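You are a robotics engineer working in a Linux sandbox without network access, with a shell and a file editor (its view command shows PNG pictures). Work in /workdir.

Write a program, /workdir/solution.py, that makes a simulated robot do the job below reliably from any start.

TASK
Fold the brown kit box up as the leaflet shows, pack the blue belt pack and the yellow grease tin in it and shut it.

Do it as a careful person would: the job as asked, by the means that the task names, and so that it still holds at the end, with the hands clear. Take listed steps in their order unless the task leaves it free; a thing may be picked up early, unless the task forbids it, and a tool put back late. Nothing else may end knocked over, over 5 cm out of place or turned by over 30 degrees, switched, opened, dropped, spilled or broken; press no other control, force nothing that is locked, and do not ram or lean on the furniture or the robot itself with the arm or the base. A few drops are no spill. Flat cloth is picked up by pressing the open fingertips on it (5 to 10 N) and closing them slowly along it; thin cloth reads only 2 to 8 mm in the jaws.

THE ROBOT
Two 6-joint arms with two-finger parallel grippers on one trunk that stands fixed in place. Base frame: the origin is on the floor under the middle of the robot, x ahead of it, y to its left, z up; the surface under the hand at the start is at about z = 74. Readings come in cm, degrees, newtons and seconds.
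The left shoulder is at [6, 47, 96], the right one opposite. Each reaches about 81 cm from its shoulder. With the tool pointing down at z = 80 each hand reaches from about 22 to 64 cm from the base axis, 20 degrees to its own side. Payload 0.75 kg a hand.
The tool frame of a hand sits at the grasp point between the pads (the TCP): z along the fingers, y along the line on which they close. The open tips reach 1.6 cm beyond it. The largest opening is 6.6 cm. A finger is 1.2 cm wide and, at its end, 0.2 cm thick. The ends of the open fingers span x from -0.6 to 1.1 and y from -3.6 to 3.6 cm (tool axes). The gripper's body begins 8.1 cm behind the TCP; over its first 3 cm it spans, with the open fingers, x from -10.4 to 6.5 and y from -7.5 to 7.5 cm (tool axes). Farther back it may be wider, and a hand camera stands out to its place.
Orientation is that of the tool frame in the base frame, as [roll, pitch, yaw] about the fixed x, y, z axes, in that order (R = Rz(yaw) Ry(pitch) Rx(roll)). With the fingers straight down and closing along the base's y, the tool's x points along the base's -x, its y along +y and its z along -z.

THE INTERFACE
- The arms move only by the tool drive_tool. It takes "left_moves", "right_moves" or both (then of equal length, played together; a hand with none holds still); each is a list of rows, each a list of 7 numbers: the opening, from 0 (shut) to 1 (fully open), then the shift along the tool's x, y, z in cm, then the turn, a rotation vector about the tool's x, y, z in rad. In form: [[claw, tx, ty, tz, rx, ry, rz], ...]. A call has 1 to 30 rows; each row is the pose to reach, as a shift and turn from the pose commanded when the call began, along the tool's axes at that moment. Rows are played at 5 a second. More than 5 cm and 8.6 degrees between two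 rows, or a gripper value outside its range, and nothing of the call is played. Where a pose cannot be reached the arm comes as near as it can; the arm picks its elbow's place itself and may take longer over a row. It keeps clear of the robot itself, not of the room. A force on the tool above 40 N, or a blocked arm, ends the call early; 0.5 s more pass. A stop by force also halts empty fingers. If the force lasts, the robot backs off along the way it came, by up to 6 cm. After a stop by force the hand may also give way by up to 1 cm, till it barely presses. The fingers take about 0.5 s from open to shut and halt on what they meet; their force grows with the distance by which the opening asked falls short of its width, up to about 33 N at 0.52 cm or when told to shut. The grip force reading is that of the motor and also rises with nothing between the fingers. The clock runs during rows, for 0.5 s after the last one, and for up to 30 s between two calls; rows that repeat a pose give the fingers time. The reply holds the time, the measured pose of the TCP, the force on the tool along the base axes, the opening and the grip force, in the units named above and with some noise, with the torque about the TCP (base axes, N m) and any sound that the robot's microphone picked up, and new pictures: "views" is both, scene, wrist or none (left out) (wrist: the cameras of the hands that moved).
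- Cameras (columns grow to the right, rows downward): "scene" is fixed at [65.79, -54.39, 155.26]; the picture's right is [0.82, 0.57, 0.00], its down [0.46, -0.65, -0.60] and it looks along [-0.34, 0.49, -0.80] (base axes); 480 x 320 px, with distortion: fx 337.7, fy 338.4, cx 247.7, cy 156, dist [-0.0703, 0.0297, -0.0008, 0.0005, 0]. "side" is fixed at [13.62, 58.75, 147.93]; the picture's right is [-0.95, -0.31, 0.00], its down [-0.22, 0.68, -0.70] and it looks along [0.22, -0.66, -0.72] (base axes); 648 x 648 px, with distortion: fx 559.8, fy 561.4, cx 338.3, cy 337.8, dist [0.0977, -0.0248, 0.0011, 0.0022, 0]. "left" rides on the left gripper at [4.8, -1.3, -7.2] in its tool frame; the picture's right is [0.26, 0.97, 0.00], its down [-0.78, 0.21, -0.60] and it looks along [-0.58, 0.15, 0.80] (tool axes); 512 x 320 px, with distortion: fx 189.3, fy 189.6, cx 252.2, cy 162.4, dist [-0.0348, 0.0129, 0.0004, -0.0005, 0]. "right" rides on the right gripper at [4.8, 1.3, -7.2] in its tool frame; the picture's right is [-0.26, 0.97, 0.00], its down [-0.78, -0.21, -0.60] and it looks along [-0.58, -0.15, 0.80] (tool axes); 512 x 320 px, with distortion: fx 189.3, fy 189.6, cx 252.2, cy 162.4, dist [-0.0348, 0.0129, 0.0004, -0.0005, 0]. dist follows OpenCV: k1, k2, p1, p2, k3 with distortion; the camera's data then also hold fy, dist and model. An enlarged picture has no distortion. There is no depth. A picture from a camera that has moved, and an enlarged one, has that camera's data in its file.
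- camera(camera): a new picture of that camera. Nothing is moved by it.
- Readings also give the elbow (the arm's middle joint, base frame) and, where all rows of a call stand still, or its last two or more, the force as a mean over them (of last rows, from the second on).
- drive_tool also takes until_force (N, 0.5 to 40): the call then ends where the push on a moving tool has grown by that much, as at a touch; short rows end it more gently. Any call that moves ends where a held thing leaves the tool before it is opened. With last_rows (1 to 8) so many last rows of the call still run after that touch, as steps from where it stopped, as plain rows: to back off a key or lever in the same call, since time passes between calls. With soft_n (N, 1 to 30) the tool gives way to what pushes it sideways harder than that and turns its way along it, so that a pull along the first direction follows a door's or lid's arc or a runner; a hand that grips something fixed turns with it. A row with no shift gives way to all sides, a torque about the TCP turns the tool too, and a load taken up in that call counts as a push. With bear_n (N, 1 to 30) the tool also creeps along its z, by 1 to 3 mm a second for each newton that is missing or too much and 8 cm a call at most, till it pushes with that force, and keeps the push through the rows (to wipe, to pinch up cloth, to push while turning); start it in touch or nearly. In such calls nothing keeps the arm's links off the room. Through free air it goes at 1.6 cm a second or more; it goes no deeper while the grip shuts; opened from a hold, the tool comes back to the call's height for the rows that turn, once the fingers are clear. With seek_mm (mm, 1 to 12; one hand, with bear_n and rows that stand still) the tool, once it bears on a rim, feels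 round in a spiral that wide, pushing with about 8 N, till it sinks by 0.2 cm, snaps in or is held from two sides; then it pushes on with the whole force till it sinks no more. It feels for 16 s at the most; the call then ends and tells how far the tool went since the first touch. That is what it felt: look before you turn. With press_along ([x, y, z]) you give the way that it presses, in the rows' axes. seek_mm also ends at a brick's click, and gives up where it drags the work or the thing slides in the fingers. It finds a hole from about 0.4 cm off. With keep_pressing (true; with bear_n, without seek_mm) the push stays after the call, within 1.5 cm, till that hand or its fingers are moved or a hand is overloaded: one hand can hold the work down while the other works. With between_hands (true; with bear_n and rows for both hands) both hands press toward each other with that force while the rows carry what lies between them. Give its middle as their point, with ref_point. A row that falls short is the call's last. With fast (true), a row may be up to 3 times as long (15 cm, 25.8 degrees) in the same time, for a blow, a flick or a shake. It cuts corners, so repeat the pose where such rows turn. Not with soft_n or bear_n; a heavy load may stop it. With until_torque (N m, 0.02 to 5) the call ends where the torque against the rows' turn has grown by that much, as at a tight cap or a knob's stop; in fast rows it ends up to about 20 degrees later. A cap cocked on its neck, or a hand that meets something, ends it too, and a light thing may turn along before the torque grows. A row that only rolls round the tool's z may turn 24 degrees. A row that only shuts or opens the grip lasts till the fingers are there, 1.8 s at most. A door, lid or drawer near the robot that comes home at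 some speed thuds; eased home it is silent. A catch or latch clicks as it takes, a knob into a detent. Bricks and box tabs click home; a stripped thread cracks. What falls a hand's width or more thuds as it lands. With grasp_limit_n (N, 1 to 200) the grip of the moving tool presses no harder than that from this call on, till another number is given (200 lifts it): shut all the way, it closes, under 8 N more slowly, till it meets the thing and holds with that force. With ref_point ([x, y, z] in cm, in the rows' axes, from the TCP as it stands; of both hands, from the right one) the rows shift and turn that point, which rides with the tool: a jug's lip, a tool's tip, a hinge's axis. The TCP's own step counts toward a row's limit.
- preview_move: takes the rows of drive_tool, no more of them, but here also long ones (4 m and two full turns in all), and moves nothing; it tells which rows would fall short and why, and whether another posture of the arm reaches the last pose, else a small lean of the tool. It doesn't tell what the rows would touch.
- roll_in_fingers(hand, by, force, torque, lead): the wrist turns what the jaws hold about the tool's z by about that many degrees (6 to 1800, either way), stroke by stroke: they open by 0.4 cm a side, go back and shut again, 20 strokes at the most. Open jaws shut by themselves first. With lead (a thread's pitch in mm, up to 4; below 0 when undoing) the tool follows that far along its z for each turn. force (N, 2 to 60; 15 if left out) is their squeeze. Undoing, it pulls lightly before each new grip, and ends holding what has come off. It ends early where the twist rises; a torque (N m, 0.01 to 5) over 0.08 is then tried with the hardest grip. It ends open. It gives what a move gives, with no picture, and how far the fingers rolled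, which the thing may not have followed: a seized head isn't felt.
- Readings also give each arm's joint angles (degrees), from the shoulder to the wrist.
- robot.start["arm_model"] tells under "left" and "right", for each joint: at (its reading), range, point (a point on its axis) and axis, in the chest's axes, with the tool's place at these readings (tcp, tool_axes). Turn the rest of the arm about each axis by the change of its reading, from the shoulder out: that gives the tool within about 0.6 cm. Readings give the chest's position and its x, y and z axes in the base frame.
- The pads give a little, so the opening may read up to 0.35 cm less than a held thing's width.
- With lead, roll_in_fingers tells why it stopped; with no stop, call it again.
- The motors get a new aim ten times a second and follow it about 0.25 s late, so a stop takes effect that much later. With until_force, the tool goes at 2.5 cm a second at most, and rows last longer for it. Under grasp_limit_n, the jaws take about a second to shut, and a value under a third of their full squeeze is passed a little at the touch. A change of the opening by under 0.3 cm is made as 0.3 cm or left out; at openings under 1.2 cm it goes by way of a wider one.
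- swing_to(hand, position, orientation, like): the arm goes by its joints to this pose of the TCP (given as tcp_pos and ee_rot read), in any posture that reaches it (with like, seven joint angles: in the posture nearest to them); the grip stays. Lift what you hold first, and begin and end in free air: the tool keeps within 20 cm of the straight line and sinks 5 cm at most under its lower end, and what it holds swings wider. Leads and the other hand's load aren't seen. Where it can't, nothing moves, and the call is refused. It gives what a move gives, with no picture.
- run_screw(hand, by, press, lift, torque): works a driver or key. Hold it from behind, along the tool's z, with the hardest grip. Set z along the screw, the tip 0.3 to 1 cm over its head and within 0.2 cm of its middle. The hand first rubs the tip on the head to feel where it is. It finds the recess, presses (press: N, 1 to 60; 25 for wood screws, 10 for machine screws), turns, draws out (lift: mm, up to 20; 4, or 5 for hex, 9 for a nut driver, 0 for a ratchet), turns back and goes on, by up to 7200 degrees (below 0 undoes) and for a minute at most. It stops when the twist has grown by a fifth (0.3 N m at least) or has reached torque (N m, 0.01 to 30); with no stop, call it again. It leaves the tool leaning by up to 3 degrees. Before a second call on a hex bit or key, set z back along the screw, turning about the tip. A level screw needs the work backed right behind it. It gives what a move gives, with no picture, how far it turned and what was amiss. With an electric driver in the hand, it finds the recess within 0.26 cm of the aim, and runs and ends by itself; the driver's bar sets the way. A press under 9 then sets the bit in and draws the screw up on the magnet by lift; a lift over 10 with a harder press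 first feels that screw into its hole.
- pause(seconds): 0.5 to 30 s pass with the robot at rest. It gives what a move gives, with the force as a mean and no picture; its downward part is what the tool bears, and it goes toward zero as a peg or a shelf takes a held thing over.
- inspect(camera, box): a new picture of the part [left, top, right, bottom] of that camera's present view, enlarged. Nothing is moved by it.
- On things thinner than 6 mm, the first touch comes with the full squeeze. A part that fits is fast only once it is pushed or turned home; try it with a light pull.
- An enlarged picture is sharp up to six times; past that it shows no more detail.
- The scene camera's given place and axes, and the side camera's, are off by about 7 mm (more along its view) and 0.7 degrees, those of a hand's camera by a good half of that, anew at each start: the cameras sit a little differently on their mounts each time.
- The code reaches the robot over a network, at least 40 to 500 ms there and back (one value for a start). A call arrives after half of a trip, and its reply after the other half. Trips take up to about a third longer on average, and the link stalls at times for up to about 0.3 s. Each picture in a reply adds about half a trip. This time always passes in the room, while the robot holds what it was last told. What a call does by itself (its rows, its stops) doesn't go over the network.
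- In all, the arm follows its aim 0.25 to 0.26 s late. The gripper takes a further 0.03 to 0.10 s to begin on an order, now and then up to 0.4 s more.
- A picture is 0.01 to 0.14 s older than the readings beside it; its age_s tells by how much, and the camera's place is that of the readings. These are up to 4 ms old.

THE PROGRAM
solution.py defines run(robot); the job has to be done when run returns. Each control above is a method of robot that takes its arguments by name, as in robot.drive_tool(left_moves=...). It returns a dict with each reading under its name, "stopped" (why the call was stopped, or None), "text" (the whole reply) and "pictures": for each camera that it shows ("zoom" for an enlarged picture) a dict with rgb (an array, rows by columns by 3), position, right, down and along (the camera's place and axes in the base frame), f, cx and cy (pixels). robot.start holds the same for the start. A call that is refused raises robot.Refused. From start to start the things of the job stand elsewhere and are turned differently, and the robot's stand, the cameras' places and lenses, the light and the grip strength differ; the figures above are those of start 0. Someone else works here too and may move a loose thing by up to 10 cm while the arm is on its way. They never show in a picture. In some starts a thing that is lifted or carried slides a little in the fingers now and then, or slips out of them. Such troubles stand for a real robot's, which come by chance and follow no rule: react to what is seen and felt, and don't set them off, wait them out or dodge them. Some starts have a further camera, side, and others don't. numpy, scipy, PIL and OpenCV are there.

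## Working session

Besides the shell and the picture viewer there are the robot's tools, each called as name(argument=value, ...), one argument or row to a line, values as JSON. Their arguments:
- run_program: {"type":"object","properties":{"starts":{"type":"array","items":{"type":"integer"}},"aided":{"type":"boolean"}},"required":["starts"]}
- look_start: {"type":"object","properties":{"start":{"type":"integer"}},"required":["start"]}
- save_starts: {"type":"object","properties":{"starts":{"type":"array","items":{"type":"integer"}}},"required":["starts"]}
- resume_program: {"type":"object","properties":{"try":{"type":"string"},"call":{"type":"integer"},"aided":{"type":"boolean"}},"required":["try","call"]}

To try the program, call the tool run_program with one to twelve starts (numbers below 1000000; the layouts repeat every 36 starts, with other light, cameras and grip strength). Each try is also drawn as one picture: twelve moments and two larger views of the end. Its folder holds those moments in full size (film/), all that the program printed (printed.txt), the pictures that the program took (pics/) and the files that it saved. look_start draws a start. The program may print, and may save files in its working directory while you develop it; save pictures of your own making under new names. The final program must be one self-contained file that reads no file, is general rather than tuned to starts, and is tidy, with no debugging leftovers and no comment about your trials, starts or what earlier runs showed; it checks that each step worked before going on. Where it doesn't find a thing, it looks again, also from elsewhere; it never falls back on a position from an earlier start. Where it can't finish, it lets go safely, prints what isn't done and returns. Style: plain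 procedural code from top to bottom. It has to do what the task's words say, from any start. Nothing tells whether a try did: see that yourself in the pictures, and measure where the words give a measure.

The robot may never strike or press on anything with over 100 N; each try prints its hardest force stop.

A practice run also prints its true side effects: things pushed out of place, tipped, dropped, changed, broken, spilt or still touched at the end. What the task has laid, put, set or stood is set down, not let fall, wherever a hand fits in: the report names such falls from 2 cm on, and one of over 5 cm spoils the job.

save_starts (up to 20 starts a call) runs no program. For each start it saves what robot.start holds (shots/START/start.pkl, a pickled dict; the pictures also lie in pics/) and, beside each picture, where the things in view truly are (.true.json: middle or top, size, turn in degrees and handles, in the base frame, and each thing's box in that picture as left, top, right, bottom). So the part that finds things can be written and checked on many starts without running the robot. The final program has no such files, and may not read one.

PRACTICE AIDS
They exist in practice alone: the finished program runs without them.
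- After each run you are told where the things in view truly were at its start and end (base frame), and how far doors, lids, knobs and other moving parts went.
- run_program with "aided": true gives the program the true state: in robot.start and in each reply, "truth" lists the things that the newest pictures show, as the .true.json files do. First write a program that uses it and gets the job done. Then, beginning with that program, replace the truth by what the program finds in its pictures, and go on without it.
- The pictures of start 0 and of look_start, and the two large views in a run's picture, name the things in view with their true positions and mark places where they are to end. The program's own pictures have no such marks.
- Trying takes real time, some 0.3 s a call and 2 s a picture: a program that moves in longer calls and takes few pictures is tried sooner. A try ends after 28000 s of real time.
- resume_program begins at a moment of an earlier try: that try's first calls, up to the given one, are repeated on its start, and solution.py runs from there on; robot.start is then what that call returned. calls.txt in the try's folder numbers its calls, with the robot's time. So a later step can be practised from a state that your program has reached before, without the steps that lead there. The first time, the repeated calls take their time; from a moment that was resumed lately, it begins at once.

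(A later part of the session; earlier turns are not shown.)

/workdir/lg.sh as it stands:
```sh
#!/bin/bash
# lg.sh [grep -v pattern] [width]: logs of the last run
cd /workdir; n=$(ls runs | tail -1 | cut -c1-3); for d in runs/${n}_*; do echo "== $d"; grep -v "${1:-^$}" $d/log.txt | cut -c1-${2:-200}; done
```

```bash
cd /workdir && ./lg.sh '^ *[0-9]* *\(prise [5-9]\|drag\|leaflet\)' 170
```

```text
== runs/064_start25
  106 PLAN s+ l 2.4 (15.3,3) (-0.1,-0.6) 1 hold (-6,2) (0.6,0.2)
  138   prise 38
  155 DONE s+ RS=90/91 RF=0/-37 RB=-35/-35 (39,1,7) e(0.3,0.6,1.0)
  155 SLIDE to (42,4,0)
  197 PLAN s- l 2.2 (-15.3,-3) (0.1,-0.2) -1 hold (6,-5.5) (0,0.7)
  241 DONE s- LS=93/94 LF=-42/-44 RF=-37/-37 LB=-42/-43 (43,4,-1) e(0.5,0.7,0.2)
  241 PLAN e-+ l 1.0 (-11.7,10.7) (0,-0) 0 hold (6,-5.5) (0,0.7)
  273 DONE e-+ LS=88/85 LB=78/83 (43,4,-1) e(0.5,0.7,0.8)
  273 PLAN e-- r 1.7 (-11.6,-10.9) (0,0) 0 hold (0,5.5) (-0.1,-0.5)
  317 DONE e-- LS=86/85 LF=81/83 (43,4,-2) e(0.5,0.6,-0.1)
  317 PLAN e++ l 2.4 (11.2,11.2) (-0,-0) 0 hold (0,-5.5) (0,0.5)
  365 DONE e++ RS=83/86 RB=78/83 (44,4,-3) e(0.4,0.7,0.3)
  365 SLIDE to (33,4,-24)
  425 PLAN e+- r 1.4 (11.3,-11.1) (-0,0) 0 hold (0,5.5) (0,-0.3)
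  467 DONE e+- RS=87/89 RF=86/83 (33,4,-24) e(0.4,0.6,-0.1)
  467 PLAN top r 0.1 (0,-19.7) (-0.2,0.1) -1 hold (0,5.5) (0,-0.3)
  499 DONE top FW=39/37 WT=4/24 IW=43/24 (33,4,-23) e(0.3,0.5,0.6)
  499 SLIDE to (42,0,-12)
  561 PLAN front r 1.8 (0,-15.4) (-0.2,0.4) 1 hold (0,5.5) (0.1,-0.5)
  626   read_box failed 40 left front share 0.94 224 [36.   55.   55.   -0.62]
  636 FAILED front LF=86/83 FW=52/45 WT=33/55 IW=72/55 (42,0,-16) e(0.5,1.1,0.1)
  636 END LS=88 RS=88 LF=86 RF=86 LB=77 RB=77 FW=52 WT=33 IW=72 [([40.2, -23.3, 75.0], -13.0, 0), ([42.7, -32.7, 75.0], 32.0, 0)]
== runs/064_start3
  127 PLAN s- r 1.7 (-15.3,0) (0.1,0.2) 1 hold (6,2) (-0.4,-0.6)
  170 PRINT Trying again, since a hand was stopped in row 30 (left hand): the force on the tool passed its limit at 40 N (the readings are from after the stop); the comma
  170 END LS=145 LF=-21 LB=-22 [([39.9, -28.1, 75.0], -62.0, 0), ([59.2, -22.9, 75.0], 170.0, 0)]
== runs/064_start32
  117 PLAN s+ l 1.8 (15.3,0) (-0.1,-0.4) 1 hold (-6,-2) (0,0.7)
  169 DONE s+ RS=91/91 RF=-38/-37 RB=-38/-39 (35,1,16) e(0.3,-0.1,-1.1)
  169 SLIDE to (39,4,24)
  209 PLAN s- r 2.3 (-15.3,0) (0.1,0.2) 1 hold (3,5.5) (-0.4,-0.3)
  259 DONE s- LS=95/96 LF=-44/-44 LB=-44/-44 (39,5,24) e(0.3,-0.2,-0.8)
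  259 PLAN e-- r 1.2 (-11.7,-10.7) (0,0) 0 hold (3,5.5) (-0.4,-0.3)
  290 DONE e-- LS=88/86 LF=78/83 (39,5,24) e(0.2,-0.2,-1.0)
  290 PLAN e++ l 1.3 (11.5,10.9) (-0,-0) 0 hold (-3,-2) (0.5,-0.1)
  340 DONE e++ RS=87/88 RB=83/83 (39,4,24) e(0.4,-0.3,-1.1)
  340 SLIDE to (33,0,-24)
  412 PLAN e+- r 1.1 (11.4,-11) (-0,0) 0 hold (-6,5.5) (0,0)
  452 DONE e+- LS=92/93 LF=72/83 RF=76/83 (33,-0,-21) e(0.2,-0.2,-1.2)
  452 PLAN e-+ l 2.1 (-11.7,10.8) (0,-0) 0 hold (3,-2) (-0.3,0.4)
  507 DONE e-+ LS=89/91 LB=82/83 (33,-0,-20) e(0.4,-0.2,-1.0)
  507 PLAN top r 0.5 (0,-19.7) (-0.2,0.1) -1 hold (0,5.5) (0,-0.3)
  555 DONE top LS=80/80 RS=81/82 LF=78/82 FW=37/39 WT=41/21 IW=6/23 (33,0,-20) e(0.3,-0.2,-1.0)
  555 SLIDE to (39,0,-12)
  591 PLAN front r 1.8 (0,-15.1) (-0.2,0.4) 1 hold (0,5.5) (0.1,-0.7)
  644 DONE front LS=91/90 RS=91/90 LF=90/90 RF=90/90 FW=90/90 WT=94/90 IW=85/90 (38,0,-14) e(0.1,-0.1,-1.2)
  644 SLIDE to (42,-8,12)
  711 PLAN w+ l 1.8 (14.1,21) (-0.1,-0.4) 1 hold (-6,19.5) (0.3,0.4)
  758 DONE w+ RW=96/96 (42,-7,11) e(0.0,-0.3,-1.0)
  758 PLAN flap l 1.9 (0,32.5) (-0.2,-0.1) 1 hold (-3,16.5) (0.6,0.2)
  789   prise 12
  797   prise 11
  819 DONE flap FL=64/64 (41,-8,8) e(0.1,-0.4,-1.4)
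  819 SLIDE to (33,-4,-24)
  887 PLAN w- l 2.9 (-14.1,21) (0.1,-0.6) 1 hold (-3,16.5) (0,0.5)
  916   prise 13
  924   prise 11
  948 DONE w- LW=81/88 (34,-5,-24) e(0.3,-0.3,-1.0)
  956   seen belt pack [ 34.98 -37.02 111.26] [ 14.14 -29.01 135.26]
  982 CARRY belt pack True [30.73 -2.94 66.  ] [([30.8, -2.7, 75.3], -113.0, 0), ([40.2, -22.2, 75.0], 121.0, 0)]
  984   seen belt pack [30.95 -2.42 66.15] [-3.61  0.96 90.15]
  987   seen grease tin [ 40.08 -22.61 134.24] [ 12.94 -13.77 158.24]
 1006 CARRY grease tin True [37.31 -5.87 66.  ] [([30.8, -2.7, 75.3], -113.0, 0), ([37.1, -5.8, 75.3], 93.0, 0)]
 1009   seen grease tin [37.1  -6.03 64.04] [ 3.48  0.17 88.04]
 1009 PLAN lid l 1.7 (0,29.2) (-0,-0.3) 1 hold (0,-7.4) (-0.4,0.5)
 1020   read_box failed 55 left None share 0.50 33 None
 1056   lift LS=90 RS=90 LF=90 RF=90 LB=81 RB=82 FW=90 WT=93 IW=86 LID=9 LW=81 RW=96 FL=61 | LS=90 RS=90 LF=90 RF=90 LB=83 RB=83 FW=90 WT=90 IW=90 BW=14 LW=80 RW=97 FL=61
 1096 FAILED lid BW=4/4 LID=37/36 LW=81/78 FL=65/90 (34,-5,-25) e(0.2,-0.2,-0.5)
 1096 END LS=90 RS=90 LF=90 RF=90 LB=81 RB=82 FW=90 WT=93 IW=86 BW=4 LID=37 LW=81 RW=96 FL=65 [([30.9, -2.7, 75.3], -113.0, 0), ([37.2, -5.8, 75.3], 92.0, 0)]
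== runs/064_start9
  125 PLAN s+ l 1.5 (15.3,0) (-0.2,0) 1 hold (-6,-2) (0.5,-0.1)
  156   prise 25
  189 DONE s+ RS=95/96 RF=-44/-40 RB=-44/-45 (35,13,49) e(-0.5,0.0,0.6)
  189 SLIDE to (39,4,24)
  236 PLAN s- r 2.3 (-15.3,0) (0.1,0.2) 1 hold (3,5.5) (-0.4,-0.3)
  289 DONE s- LS=95/93 LF=-43/-38 LB=-43/-43 (39,4,25) e(-0.6,0.2,1.1)
  289 PLAN e++ l 1.2 (11.8,10.7) (-0,-0) 0 hold (-3,-5.5) (0.2,0.1)
  337 DONE e++ RS=85/87 LF=-43/-45 RB=83/83 (39,4,25) e(-0.5,0.1,1.3)
  337 PLAN e-- r 1.6 (-11.8,-10.7) (0,0) 0 hold (-3,5.5) (-0.4,-0.6)
  394 DONE e-- LS=86/84 LF=86/83 (39,4,25) e(-0.6,0.4,0.8)
  394 SLIDE to (36,4,-12)
  462 PLAN e-+ l 1.2 (-11.7,10.8) (0,-0) 0 hold (0,-5.5) (-0.3,0.6)
  509 DONE e-+ LB=75/83 (36,4,-9) e(-0.3,0.1,0.6)
  509 PLAN e+- r 2.0 (11.7,-10.8) (-0,0) 0 hold (0,5.5) (-0.1,-0.5)
  561 DONE e+- RF=86/83 RB=82/91 (36,4,-9) e(-0.8,0.3,0.8)
  561 PLAN top r 0.8 (0,-19.7) (0,0.1) -1 hold (0,5.5) (-0.1,-0.5)
  575   prise 0
  606 DONE top LS=88/88 FW=39/35 WT=38/25 IW=6/25 (36,4,-9) e(-0.6,0.3,0.8)
  606 PLAN front r 2.4 (0,-14.9) (-0.4,0.4) 1 hold (0,5.5) (-0.1,-0.5)
  650 DONE front RS=90/90 LF=90/90 RF=90/90 FW=90/90 WT=85/90 IW=94/90 (36,4,-9) e(-0.6,0.2,0.9)
  650 SLIDE to (45,-4,48)
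  748 PLAN w+ l 1.3 (14.1,23) (-0.1,0) 1 hold (-6,22.5) (0.3,0.6)
  777   prise 25
  811 DONE w+ RW=100/89 (46,-3,47) e(-0.4,0.1,0.7)
  811 PLAN flap l 1.9 (0,32.5) (-0.6,-0.1) 1 hold (-6,22.5) (0.3,0.6)
  842 FAILED flap  (46,-3,47) e(-0.4,0.1,0.6)
  842 END LS=90 RS=90 LF=90 RF=90 LB=74 RB=82 FW=90 WT=85 IW=94 LW=2 RW=100 [([51.9, -17.9, 75.0], 48.0, 0), ([59.2, -9.0, 75.0], 153.0, 0)]
```

```bash
cd /workdir; ls; wc -l src/*; ls dev; ls runs | tail -20; cat mk.sh; cat lg.sh; cat rs.py
```

```text
__pycache__
dev
lg.sh
mk.sh
old
pics
rs.py
runs
shots
solution.py
src
start0
v
  138 src/a_base.py
   93 src/b_box.py
  127 src/c_move.py
  174 src/d_room.py
  335 src/e_see.py
  245 src/f_look.py
  160 src/g_plan.py
  102 src/h_shift.py
  283 src/i_fold.py
  114 src/j_pack.py
   94 src/k_lid.py
  115 src/l_run.py
 1980 total
collect1.py
devlib.py
e1.py
e10.py
e11.py
e12.py
e13.py
e14.py
e15.py
e16.py
e17.py
e18.py
e19.py
e2.py
e20.py
e21.py
e22.py
e23.py
e24.py
e25.py
e26.py
e27.py
e3.py
e4.py
e5.py
e6.py
e7.py
e8.py
e9.py
geo.py
kin.py
lib0.py
lib1.py
lidlib.py
mont.py
off.py
ortho.py
pl.py
sheet.py
strict.py
summ.py
t1.py
t10.py
t11.py
t12.py
t13.py
t14.py
t15.py
t16.py
t17.py
t18.py
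t19.py
t2.py
t20.py
t21.py
t22.py
t23.py
t24.py
t25.py
t3.py
t4.py
t5.py
t6.py
t7.py
t8.py
t9.py
util.py
vis.py
x1.py
x2.py
y1.py
y2.py
y3.py
y4.py
053_start3
054_start3
055_start25
055_start3
055_start32
056_start3
057_start3
058_start25
058_start3
058_start32
058_start9
059_start25
060_start3
061_start3
062_start3
063_start3
064_start25
064_start3
064_start32
064_start9
#!/bin/bash
cd /workdir; cat src/[a-y]_*.py dev/devlib.py "$@" > solution.py; python3 -m py_compile solution.py
#!/bin/bash
# lg.sh [grep -v pattern] [width]: logs of the last run
cd /workdir; n=$(ls runs | tail -1 | cut -c1-3); for d in runs/${n}_*; do echo "== $d"; grep -v "${1:-^$}" $d/log.txt | cut -c1-${2:-200}; done
#!/usr/bin/env python3
# rs.py run time extra.py : builds solution.py that restores the checkpoint and calls exp()
import sys,glob,base64,pickle,subprocess,re
run,t=sys.argv[1],float(sys.argv[2])
T=lambda f:float(re.findall(r'([\d.]+)\.pkl',f)[0])
f=min(glob.glob(f'runs/{run}/ck_*.pkl'),key=lambda f:abs(T(f)-t))
L=[l.split() for l in open(f'runs/{run}/calls.txt') if l[:1].isdigit()]
m=re.findall(r'ck_(\d+)_',f)
n=int(m[0]) if m else max(int(l[0]) for l in L if float(l[1])<T(f)+.5)
st=pickle.load(open(f,'rb'))
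for a in st['arm'].values(): a.camera.cam={**a.camera.cam,'rgb':a.camera.cam['rgb'][...,:0]}; a.camera.cam.pop('truth',None)
open('v/resume.py','w').write('''
def run(robot):
    restore(robot,%r,%d)
    try: exp()
    except Enough: pass
    except Exception: log(traceback.format_exc())
    finally: log('END',angs(),things_true()); dump()
'''%(base64.b64encode(pickle.dumps(st)),n))
subprocess.run(['./mk.sh','dev/x2.py','v/resume.py']+sys.argv[3:])
print('call',n,[l for l in L if int(l[0])==n],f)
```

```bash
cd /workdir; cat src/a_base.py src/b_box.py src/c_move.py src/d_room.py
```

```text
"""Fold the kit box, pack the belt pack and the grease tin in it, and shut it.

Lengths are in cm. The box frame has its origin under the middle of the box's
floor, x toward the right side wall, y toward the lid and z up.
"""
import re
from itertools import product
from types import SimpleNamespace

import cv2
import numpy as np
from scipy.ndimage import map_coordinates, maximum_filter
from scipy.optimize import least_squares
from scipy.spatial import cKDTree
from scipy.spatial.distance import cdist
from scipy.spatial.transform import Rotation

TABLE = 74.0
HANDS = ("left", "right")
SIGN = {"left": -1, "right": 1}
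OTHER = {"left": "right", "right": "left"}
BACK, UP = np.eye(3)[1:]

now = SimpleNamespace()  # all that is known of the robot and the work


class Trouble(Exception):
    """A step that could not be done."""


# ---------------------------------------------------------------- small geometry

def vec(*values):
    return np.array(values, float)


def length(v):
    return np.linalg.norm(v, axis=-1)


def unit(v):
    return v / length(v)[..., None]


def turn(rotvec):
    return cv2.Rodrigues(np.asarray(rotvec, float))[0]


def rotvec_of(R):
    return Rotation.from_matrix(R).as_rotvec()


def rot_y(a):
    c, s, o = np.cos(a), np.sin(a), np.zeros(np.shape(a))
    return np.stack([c, o, s, o, o + 1, o, -s, o, c], -1).reshape(*o.shape, 3, 3)


def rot_z(a):
    c, s, o = np.cos(a), np.sin(a), np.zeros(np.shape(a))
    return np.stack([c, -s, o, s, c, o, o, o, o + 1], -1).reshape(*o.shape, 3, 3)


def frame(z, y):
    """Axes with this z, and y as near to the given one as can be."""
    x = unit(np.cross(y, z))
    return np.stack([x, np.cross(unit(z), x), unit(z)], -1)


def grid(*ranges):
    """Every combination of some values, one to a row."""
    return np.stack(np.meshgrid(*ranges, indexing="ij"), -1).reshape(-1, len(ranges)).astype(float)


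DOWN = frame(-UP, vec(0, 1, 0))  # the tool's axes with the fingers straight down


# ---------------------------------------------------------------- the arms' geometry

UPPER, BEND, FORE, HAND = 30.585, np.arctan2(5.955, 30), 30.0, 19.97
Q_LOW = np.radians([-175, -104, 2, -175, -105, -175])
Q_HIGH = np.radians([175, 70, 178, 175, 126, 175])
OPENING = 6.6
TIP = vec(0.25, 0, 1.6)  # the end of the shut fingers, in tool axes


def shoulder(hand):
    return vec(6, -47 * SIGN[hand], 96)


def links(hand, q):
    """The TCP, the tool's axes, and a point and an axis for each joint."""
    s, q = SIGN[hand], np.moveaxis(q, -1, 0)
    waist = rot_z(s * q[0])
    base = shoulder(hand) + 0 * waist[..., 2]
    elbow = base + (waist @ rot_y(q[1] + BEND))[..., 2] * UPPER
    fore = waist @ rot_y(q[1] + q[2])
    wrist = elbow + fore[..., 2] * FORE
    rolled = fore @ rot_z(s * q[3])
    R = rolled @ rot_y(q[4]) @ rot_z(s * q[5])
    points = [base, base, elbow, wrist, wrist, wrist]
    axes = [s * waist[..., 2], waist[..., 1], waist[..., 1], s * fore[..., 2], rolled[..., 1], s * R[..., 2]]
    return wrist + R[..., 2] * HAND, R, np.stack(points, -2), np.stack(axes, -2)


def forward(hand, q):
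    return links(hand, q)[:2]


def inverse(hand, p, R):
    """The joint angles for a pose, with the wrist bent down; they are NaN where it is out of reach."""
    s = SIGN[hand]
    w = p - R[..., 2] * HAND - shoulder(hand)
    d = length(w)
    d = np.where((d > 8) & (d < UPPER + FORE - 0.01), d, np.nan)
    waist = np.arctan2(w[..., 1], w[..., 0])
    lift = np.arccos(w[..., 2] / d) - np.arccos((UPPER ** 2 + d * d - FORE ** 2) / (2 * UPPER * d)) - BEND
    elbow = np.pi + BEND - np.arccos((UPPER ** 2 + FORE ** 2 - d * d) / (2 * UPPER * FORE))
    M = np.swapaxes(rot_z(waist) @ rot_y(lift + elbow), -1, -2) @ R
    return np.stack([s * waist, lift, elbow, s * np.arctan2(M[..., 1, 2], M[..., 0, 2]),
                     np.arccos(np.clip(M[..., 2, 2], -1, 1)), s * np.arctan2(M[..., 2, 1], -M[..., 2, 0])], -1)


def joint_torques(hand, q, force):
    """What a force (N) at the fingertips asks of each joint (N m)."""
    p, R, points, axes = links(hand, q)
    return np.sum(np.cross(axes, (p + R @ TIP)[..., None, :] - points) * force[..., None, :], -1) / 100


def weight_torques(hand, q):
    """What the arm's own weight puts on each joint (N m)."""
    _, R, points, axes = links(hand, q)
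    base, elbow, wrist = (points[..., i, :] for i in (0, 2, 3))
    masses = [(0.8, base + 0.7 * (elbow - base), 2), (0.8, elbow + 0.55 * (wrist - elbow), 3),
              (0.85, wrist + R @ vec(-1, 0, 8.5), 6)]
    return -0.0981 * sum(np.cross(axes, centre[..., None, :] - points)[..., 2] * mass * (np.arange(6) < carried_by)
                         for mass, centre, carried_by in masses)


# ---------------------------------------------------------------- the box's geometry

CARD = 0.3  # the card's thickness


def make_panels():
    """Each panel of the flat blank: what it hangs on, its crease, the way out from it, its outline."""
    panels = {}

    def add(name, parent, pivot, out, outline):
        outline = np.array(outline, float)
        if np.sum(outline[:, 0] * np.roll(outline[:, 1], -1) - outline[:, 1] * np.roll(outline[:, 0], -1)) < 0:
            outline = outline[::-1]
        panels[name] = SimpleNamespace(parent=parent, pivot=vec(*pivot, CARD / 2), out=vec(*out, 0),
                                       axis=vec(out[1], -out[0], 0), outline=outline)

    def strip(y0, x0, y1, x1):
        return [(x0, y0), (x1, y1), (-x1, y1), (-x0, y0)]

    add("floor", None, (0, 0), (0, 1), strip(-7.66, 9.15, 7.65, 9.15))
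    add("front", "floor", (0, -7.66), (0, -1), strip(-7.66, 9.25, -12.96, 9.25))
    add("top", "front", (0, -12.96), (0, -1), strip(-12.96, 8.9, -13.64, 8.9))
    add("inner", "top", (0, -13.64), (0, -1), strip(-13.64, 8.87, -18.85, 8.6))
    add("back", "floor", (0, 7.65), (0, 1), strip(7.65, 9.2, 12.96, 9.2))
    add("lid", "back", (0, 12.96), (0, 1), strip(12.96, 8.75, 27.25, 8.75))
    add("flap", "lid", (0, 27.25), (0, 1), strip(27.25, 8.25, 31.7, 7.05))
    ear = [(9.55, 7.32), (14.32, 7.32), (14.32, 11.27), (13.3, 13.25), (9.55, 13.25)]
    wing = [(8.7, 13.5), (9.65, 13.73), (10.53, 14.3), (11.43, 15.27), (12.38, 16.73), (13.25, 18.48),
            (13.25, 24.8), (8.7, 26.6)]
    for s in (1, -1):
        add(("side", s), "floor", (9.15 * s, 0), (s, 0),
            [(9.15 * s, -7.32), (14.5 * s, -7.32), (14.5 * s, 7.32), (9.15 * s, 7.32)])
        for end in (1, -1):
            add(("ear", s, end), ("side", s), (11.9 * s, 7.32 * end), (0, end), [(x * s, y * end) for x, y in ear])
        add(("wing", s), "lid", (8.7 * s, 20), (s, 0), [(x * s, y) for x, y in wing])
    return panels


PANELS = make_panels()
SIDES, WINGS = ([(name, s) for s in (1, -1)] for name in ("side", "wing"))
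EARS = [("ear", s, end) for s, end in product((1, -1), repeat=2)]


def kind(name):
    return name if isinstance(name, str) else name[0]


def chain(name):
    """A panel and all that it hangs on."""
    return [name] + chain(PANELS[name].parent) if name else []


def rolled(front, bend):
    """The creases of the front wall, with its inner wall bent over by so much in all."""
    return {"front": front, "top": bend / 2, "inner": bend / 2}


def ears_of(name, angle):
    return {ear: angle for ear in EARS if PANELS[ear].parent == name}


def placements(angles):
    """For each panel the turn and shift that take it from the flat blank to its folded place."""
    placed = {"floor": (np.eye(3), np.zeros(3))}
    for name, panel in PANELS.items():
        if panel.parent:
            R, t = placed[panel.parent]
            fold = turn(panel.axis * np.radians(angles[name]))
            placed[name] = R @ fold, t + R @ (panel.pivot - fold @ panel.pivot)
    return placed


def box_axes(pose=None):
    x, y, yaw = now.box if pose is None else pose
    return rot_z(yaw), vec(x, y, TABLE)


def world(x, y, z):
    """A point of the box frame in the base frame."""
    R, t = box_axes()
    return t + R @ vec(x, y, z)


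def way(x, y, z):
    """A direction of the box frame in the base frame."""
    return box_axes()[0] @ vec(x, y, z)


def in_box(p):
    R, t = box_axes()
    return (p - t) @ R


# ---------------------------------------------------------------- moving the arms

STIFFNESS = vec(100, 265, 227, 100, 95, 15)  # N m per rad
SAG = np.radians([0, 0.145, 0.17, 0.6, 1.0, 1.0])  # rad per N m of the arm's weight
STICK = np.radians([0.22, 0.75, 0.42, 0.15, 0.11, 0.33])  # how far friction holds each joint back


def read_joints(hand):
    """The motors' angles, taken from the TCP's reading since that has more digits."""
    r = now.reading
    rough = np.radians(np.delete(r[hand + "_joint angles"], 2))
    R = Rotation.from_euler("xyz", r[hand + "_ee_rot"], degrees=True).as_matrix()
    fine = inverse(hand, vec(*r[hand + "_tcp_pos"]), R)
    return fine if np.abs(fine - rough).max() < 0.005 else rough


def true_joints(hand):
    return read_joints(hand) + now.arm[hand].offset


def jaws(hand):
    return now.reading[hand + "_gripper_width"]


def tip_at(hand, side=0):
    """Where the end of the fingers is, in the box frame: their middle, or the finger on one side."""
    p, R = forward(hand, true_joints(hand))
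    return in_box(p + R @ (TIP + vec(0, side * jaws(hand) / 2, 0)))


def take_over(hand):
    """Start following an arm from where it rests; a swing on the spot makes its commanded pose known."""
    arm = now.arm[hand]
    q = read_joints(hand)
    p, R = forward(hand, q - SAG * weight_torques(hand, q))
    now.reading = now.robot.swing_to(hand=hand, position=p.tolist(),
                                     orientation=Rotation.from_matrix(R).as_euler("xyz", degrees=True).tolist())
    arm.commanded = p, R
    arm.q = true_joints(hand)
    arm.grip = min(1.0, jaws(hand) / (OPENING - 0.05))
    arm.drift = np.zeros(6)
    arm.push = np.zeros(3)


def step(q, grip, push=(0, 0, 0)):
    """One row of a path: joint angles, the opening (0 to 1) and a force to exert."""
    return SimpleNamespace(q=q, grip=grip, push=vec(*push))


def line(hand, poses, pace=1.0, start=None):
    """Rows along straight lines through poses: (TCP, axes, opening), or with a force as a fourth."""
    last = start or now.arm[hand]
    grip, push = last.grip, last.push
    p, R = forward(hand, last.q)
    path = []
    for p1, R1, grip1, *force in poses:
        push1 = force[0] if force else np.zeros(3)
        swing = rotvec_of(R.T @ R1)
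        n = int(max(length(p1 - p) / pace, np.degrees(length(swing)) / min(6, 5 * pace),
                    length(push1 - push) / 4, abs(grip1 - grip) / 0.3) - 1e-3) + 1
        ks = np.arange(1, n + 1) / n
        qs = inverse(hand, p + ks[:, None] * (p1 - p), np.array([R @ turn(k * swing) for k in ks]))
        if np.isnan(qs).any():
            raise Trouble("the %s hand can't reach" % hand)
        path += [step(q, grip + k * (grip1 - grip), push + k * (push1 - push)) for q, k in zip(qs, ks)]
        p, R, grip, push = p1, R1, grip1, push1
    return path


def glide(hand, q0, q1, grip):
    """Rows along a straight line in the joints."""
    p, R = forward(hand, np.linspace(q0, q1, 9))
    far = length(np.diff(p, axis=0)).max() * 8
    wide = length(rotvec_of(np.swapaxes(R[:-1], 1, 2) @ R[1:])).max() * 8
    n = int(max(far / 3.5, np.degrees(wide) / 7)) + 1
    return [step(q, grip) for q in np.linspace(q0, q1, n + 1)[1:]]


def aims(hand, path):
    """The poses to command so that the soft, sticking joints follow a path, and each joint's way of moving."""
    arm = now.arm[hand]
    q = np.array([row.q for row in path])
    load = joint_torques(hand, q, np.array([row.push for row in path])) / STIFFNESS
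    drifts = [arm.drift]
    for change in np.diff(np.vstack([arm.q, q]), axis=0):
        drifts.append(np.clip(drifts[-1] + change / np.radians(0.1), -1, 1))
    drifts = np.array(drifts[1:])
    return list(zip(*forward(hand, q - arm.offset - SAG * weight_torques(hand, q) + STICK * drifts + load), drifts))


def play(paths, rest=1, carrying=False):
    """Play paths of one or both hands together; `rest` more rows let them settle."""
    count = max(len(path) for path in paths.values()) + rest
    paths = {hand: path + path[-1:] * (count - len(path)) for hand, path in paths.items()}
    wanted = {hand: aims(hand, path) for hand, path in paths.items()}
    rows = []
    before = {hand: now.arm[hand].commanded for hand in paths}
    for i in range(count):
        shifts = {h: (wanted[h][i][0] - before[h][0], rotvec_of(before[h][1].T @ wanted[h][i][1])) for h in paths}
        n = int(max(max(length(d) / 4.8, np.degrees(length(w)) / 8.3) for d, w in shifts.values())) + 1
        for k in np.arange(1, n + 1) / n:
            rows.append((i, {h: (before[h][0] + k * d, before[h][1] @ turn(k * w)) for h, (d, w) in shifts.items()}))
        before = rows[-1][1]
    for first in range(0, len(rows), 30):
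        part = rows[first:first + 30]
        moves = {}
        for hand, path in paths.items():
            p0, R0 = now.arm[hand].commanded
            moves[hand + "_moves"] = [[float(np.clip(path[i].grip, 0, 1)), *(R0.T @ (poses[hand][0] - p0)).tolist(),
                                       *rotvec_of(R0.T @ poses[hand][1]).tolist()] for i, poses in part]
        now.reading = now.robot.drive_tool(**moves, views="none")
        now.clicks += sum(said.count("click") for said in re.findall("heard:.*", now.reading["text"]))
        why = now.reading["stopped"] or "".join(re.findall("out of reach.*", now.reading["text"])[:1])
        if why:
            for hand in HANDS:
                take_over(hand)
            if carrying or "left the tool" not in why:  # card that slides between the fingers counts as held
                raise Trouble("a hand was " + why)
            i = part[min(int(re.search(r"\d+", why).group()), len(part)) - 1][0]
            return play({hand: path[i:] for hand, path in paths.items()}, 0)
        i, poses = part[-1]
        for hand, path in paths.items():
            arm = now.arm[hand]
            arm.commanded, arm.drift = poses[hand], wanted[hand][i][2]
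            arm.q, arm.grip, arm.push = path[i].q, path[i].grip, path[i].push


# ---------------------------------------------------------------- keeping clear of things

# An arm is a row of balls: three for each finger, the camera, the gripper's body, and the forearm.
FINGER_BALLS = [(0.25, 0.3, 0.4, 0.75), (0.2, 0.7, -1.8, 1.4), (0.2, 1.2, -5, 2.2)]
HAND_BALLS = np.array([(x, s * y, z, r) for s in (1, -1) for x, y, z, r in FINGER_BALLS]
                      + [(4.8, 0, -8.2, 1.8)] + [(0, y, -9.6, 2.2) for y in (-5.5, -2.7, 0, 2.7, 5.5)]
                      + [(-8.6, 0, -11.5, 3), (-4.5, 0, -12.5, 2.5), (0, 0, -13, 3.6), (0, 0, -17, 3.2)])
RADII = np.r_[HAND_BALLS[:, 3], np.full(7, 3.3)]
PLATE = vec(17, 83.5)  # the front and the top of the plate that the arms stand on; they keep 1 cm off it


def hand_balls(hand, p, R, grip):
    local = HAND_BALLS[:, :3] + np.zeros(np.shape(grip) + (1, 1))
    local[..., :6, 1] += np.multiply.outer(grip, vec(1, 1, 1, -1, -1, -1) * OPENING / 2)
    local[..., 6, 1] = 1.3 * SIGN[hand]
    return p[..., None, :] + local @ np.swapaxes(R, -1, -2)


def balls(hand, q, grip):
    p, R, points, _ = links(hand, q)
    forearm = np.linspace(points[..., 3, :], points[..., 2, :], 7, axis=-2)
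    return np.concatenate([hand_balls(hand, p, R, grip), forearm], -2)


def arm_gap(ones, others):
    """How far each of some postures of one arm stays from all of some postures of the other."""
    gaps = cdist(ones.reshape(-1, 3), others.reshape(-1, 3)) - np.resize(RADII, others.size // 3)
    return (gaps.min(1).reshape(ones.shape[:-1]) - RADII).min(-1)


def leaflet_gap(points):
    """How far points are from the leaflet and the stand behind it."""
    if now.leaflet is None:
        return np.full(points.shape[:-1], np.inf)
    local = (points - now.leaflet.foot) @ now.leaflet.axes
    local[..., 0] = np.abs(local[..., 0])
    return length(np.maximum(local - (21.3, 29.8, 0), 0)) - now.leaflet.doubt


def thing_gap(thing, points):
    local = np.abs((points - vec(*thing.pose[:2], TABLE)) @ rot_z(thing.pose[2]))
    return length(np.maximum(local - thing.size * (0.5, 0.5, 1), 0))


def plate_gap(points):
    return length(np.maximum(points[..., ::2] - PLATE, 0)) - 1


def room_gap(centres, things=None):
    """How far an arm's balls stay from the table, the robot's plate, the leaflet and the loose things."""
    gaps = [np.where(np.arange(len(RADII)) < 6, np.inf, centres[..., 2] - TABLE), leaflet_gap(centres), plate_gap(centres)]
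    gaps += [thing_gap(thing, centres) + 0.3 for thing in (now.things if things is None else things)]
    return (np.min(gaps, 0) - RADII).min(-1)


def make_patches():
    """Points spread over each panel."""
    patches = {}
    for name, panel in PANELS.items():
        low, high = panel.outline.min(0), panel.outline.max(0)
        spots = grid(*(np.linspace(a + 0.01, b - 0.01, int((b - a) / 0.8) + 2) for a, b in zip(low, high)))
        patches[name] = np.array([(u, v, CARD / 2) for u, v in spots
                                  if cv2.pointPolygonTest(panel.outline.astype(np.float32), (u, v), True) > -0.3])
    return patches


PATCHES = make_patches()


def card_points(bends=None, skip=()):
    """Points all over the card, in the box frame, with some creases changed and what hangs on others left out."""
    return np.vstack([PATCHES[name] @ A.T + b for name, (A, b) in placements({**now.angles, **(bends or {})}).items()
                      if not set(chain(name)) & set(skip)])


def raised(points):
    return cKDTree(np.vstack([points[points[:, 2] > 0.7], (0, 0, -99)]))


def card_gap(centres, card, touchable=None):
    """How far balls in the box frame stay from the raised card; the fingers may have less of it to avoid."""
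    def gap(tree, part):
        return (tree.query(centres[..., part, :], distance_upper_bound=9)[0] - RADII[part]).min(-1)

    return np.minimum(gap(touchable or card, slice(6)) + 0.6, gap(card, slice(6, centres.shape[-2])))


def joint_cost(q):
    """How awkward postures are (near a limit, or with a straight elbow or wrist): 0 when easy."""
    margin = np.degrees(np.minimum(q - Q_LOW - np.radians([0, 0, 21, 0, 116, 0]), Q_HIGH - q).min(-1)) - 7
    cost = np.maximum(0, 1 - margin / 18) + 0.1 * np.maximum(0, np.abs(q[..., 3]) - 1) + 0.05 * np.abs(q[..., 5])
    return np.where(margin >= 0, cost, np.inf)


def tightness(gap, enough):
    return np.where(gap < 0, np.inf, 2 * np.maximum(0, 1 - gap / enough) ** 2)


def free_gap(hand, q, grip, card):
    """How close postures come to anything at all, the other arm included."""
    other = now.arm[OTHER[hand]]
    centres = balls(hand, q, grip)
    return np.min([arm_gap(centres, balls(OTHER[hand], other.q, other.grip)) - 1, room_gap(centres),
                   card_gap(in_box(centres), card), centres[..., :6, 2].min(-1) - TABLE - 1], 0)


def rest_joints(hand, x=30, y=36, z=100):
    return inverse(hand, vec(x, -y * SIGN[hand], z), DOWN)


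def ways_out(hand, q, grip):
    """Short paths from a posture up into free air."""
    p, R = forward(hand, q)
    start = step(q, grip)
    yield [start]
    for height, direction in product((4, 8, 12, 17), (UP, -R[:, 2])):
        try:
            path = [start] + line(hand, [(p + direction * height, R, grip)], 2.0, start)
        except Trouble:
            continue
        qs = np.array([row.q for row in path])
        if np.minimum(qs - Q_LOW, Q_HIGH - qs).min() > 0.02 and np.abs(np.diff(qs, axis=0)).max() < 0.5:
            yield path


def route(hand, q, grip):
    """A path to a posture that keeps clear of everything, as far as its two ends allow."""
    def gap(path):
        return free_gap(hand, np.array([row.q for row in path]), np.array([row.grip for row in path]), card).min()

    arm, card = now.arm[hand], raised(card_points())
    ends = []
    for end in ((arm.q, arm.grip), (q, grip)):
        paths = list(ways_out(hand, *end))
        allowed = min(1.0, gap(paths[0])) - 0.15
        ends.append([(path, len(path) + 40 * max(0, allowed - gap(path))) for path in paths])
    vias = [[]] + [[rest_joints(hand, *place)] for place in ((34, 22, 98), (30, 36, 100), (30, 40, 108))]
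    options = [(a + b + 12 * i, up, via, down[::-1]) for (up, a), (down, b) in product(*ends)
               for i, via in enumerate(vias)]
    best = np.inf, None
    for cost, up, via, down in sorted(options, key=lambda option: option[0]):
        if cost >= best[0]:
            break
        qs = [up[-1].q, *via, down[0].q]
        across = [row for a, b in zip(qs, qs[1:]) for row in glide(hand, a, b, grip)]
        cost += 40 * max(0, 2 - gap(up[-1:] + across))
        if cost < best[0]:
            best = cost, up[1:] + across + down[1:]
    return best[1]


def travel(hand, q, grip, rest=0):
    """Move through free air to a posture and check that the arm got there."""
    play({hand: route(hand, q, grip)}, rest)
    if length(forward(hand, true_joints(hand))[0] - forward(hand, q)[0]) > 2:
        take_over(hand)
        raise Trouble("the %s arm was held up on its way" % hand)


def let_go(hand):
    """Ease off, and lift the fingers from what they pressed on."""
    arm = now.arm[hand]
    if arm.hold:
        p, R = forward(hand, true_joints(hand))
        arm.hold = None
        play({hand: line(hand, [(p + UP * 0.1, R, arm.grip), (p + UP * 1.6, R, arm.grip)])}, rest=0)


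def retire(hand):
    let_go(hand)
    if np.abs(now.arm[hand].q - rest_joints(hand)).max() > 0.1:
        travel(hand, rest_joints(hand), 1)
```

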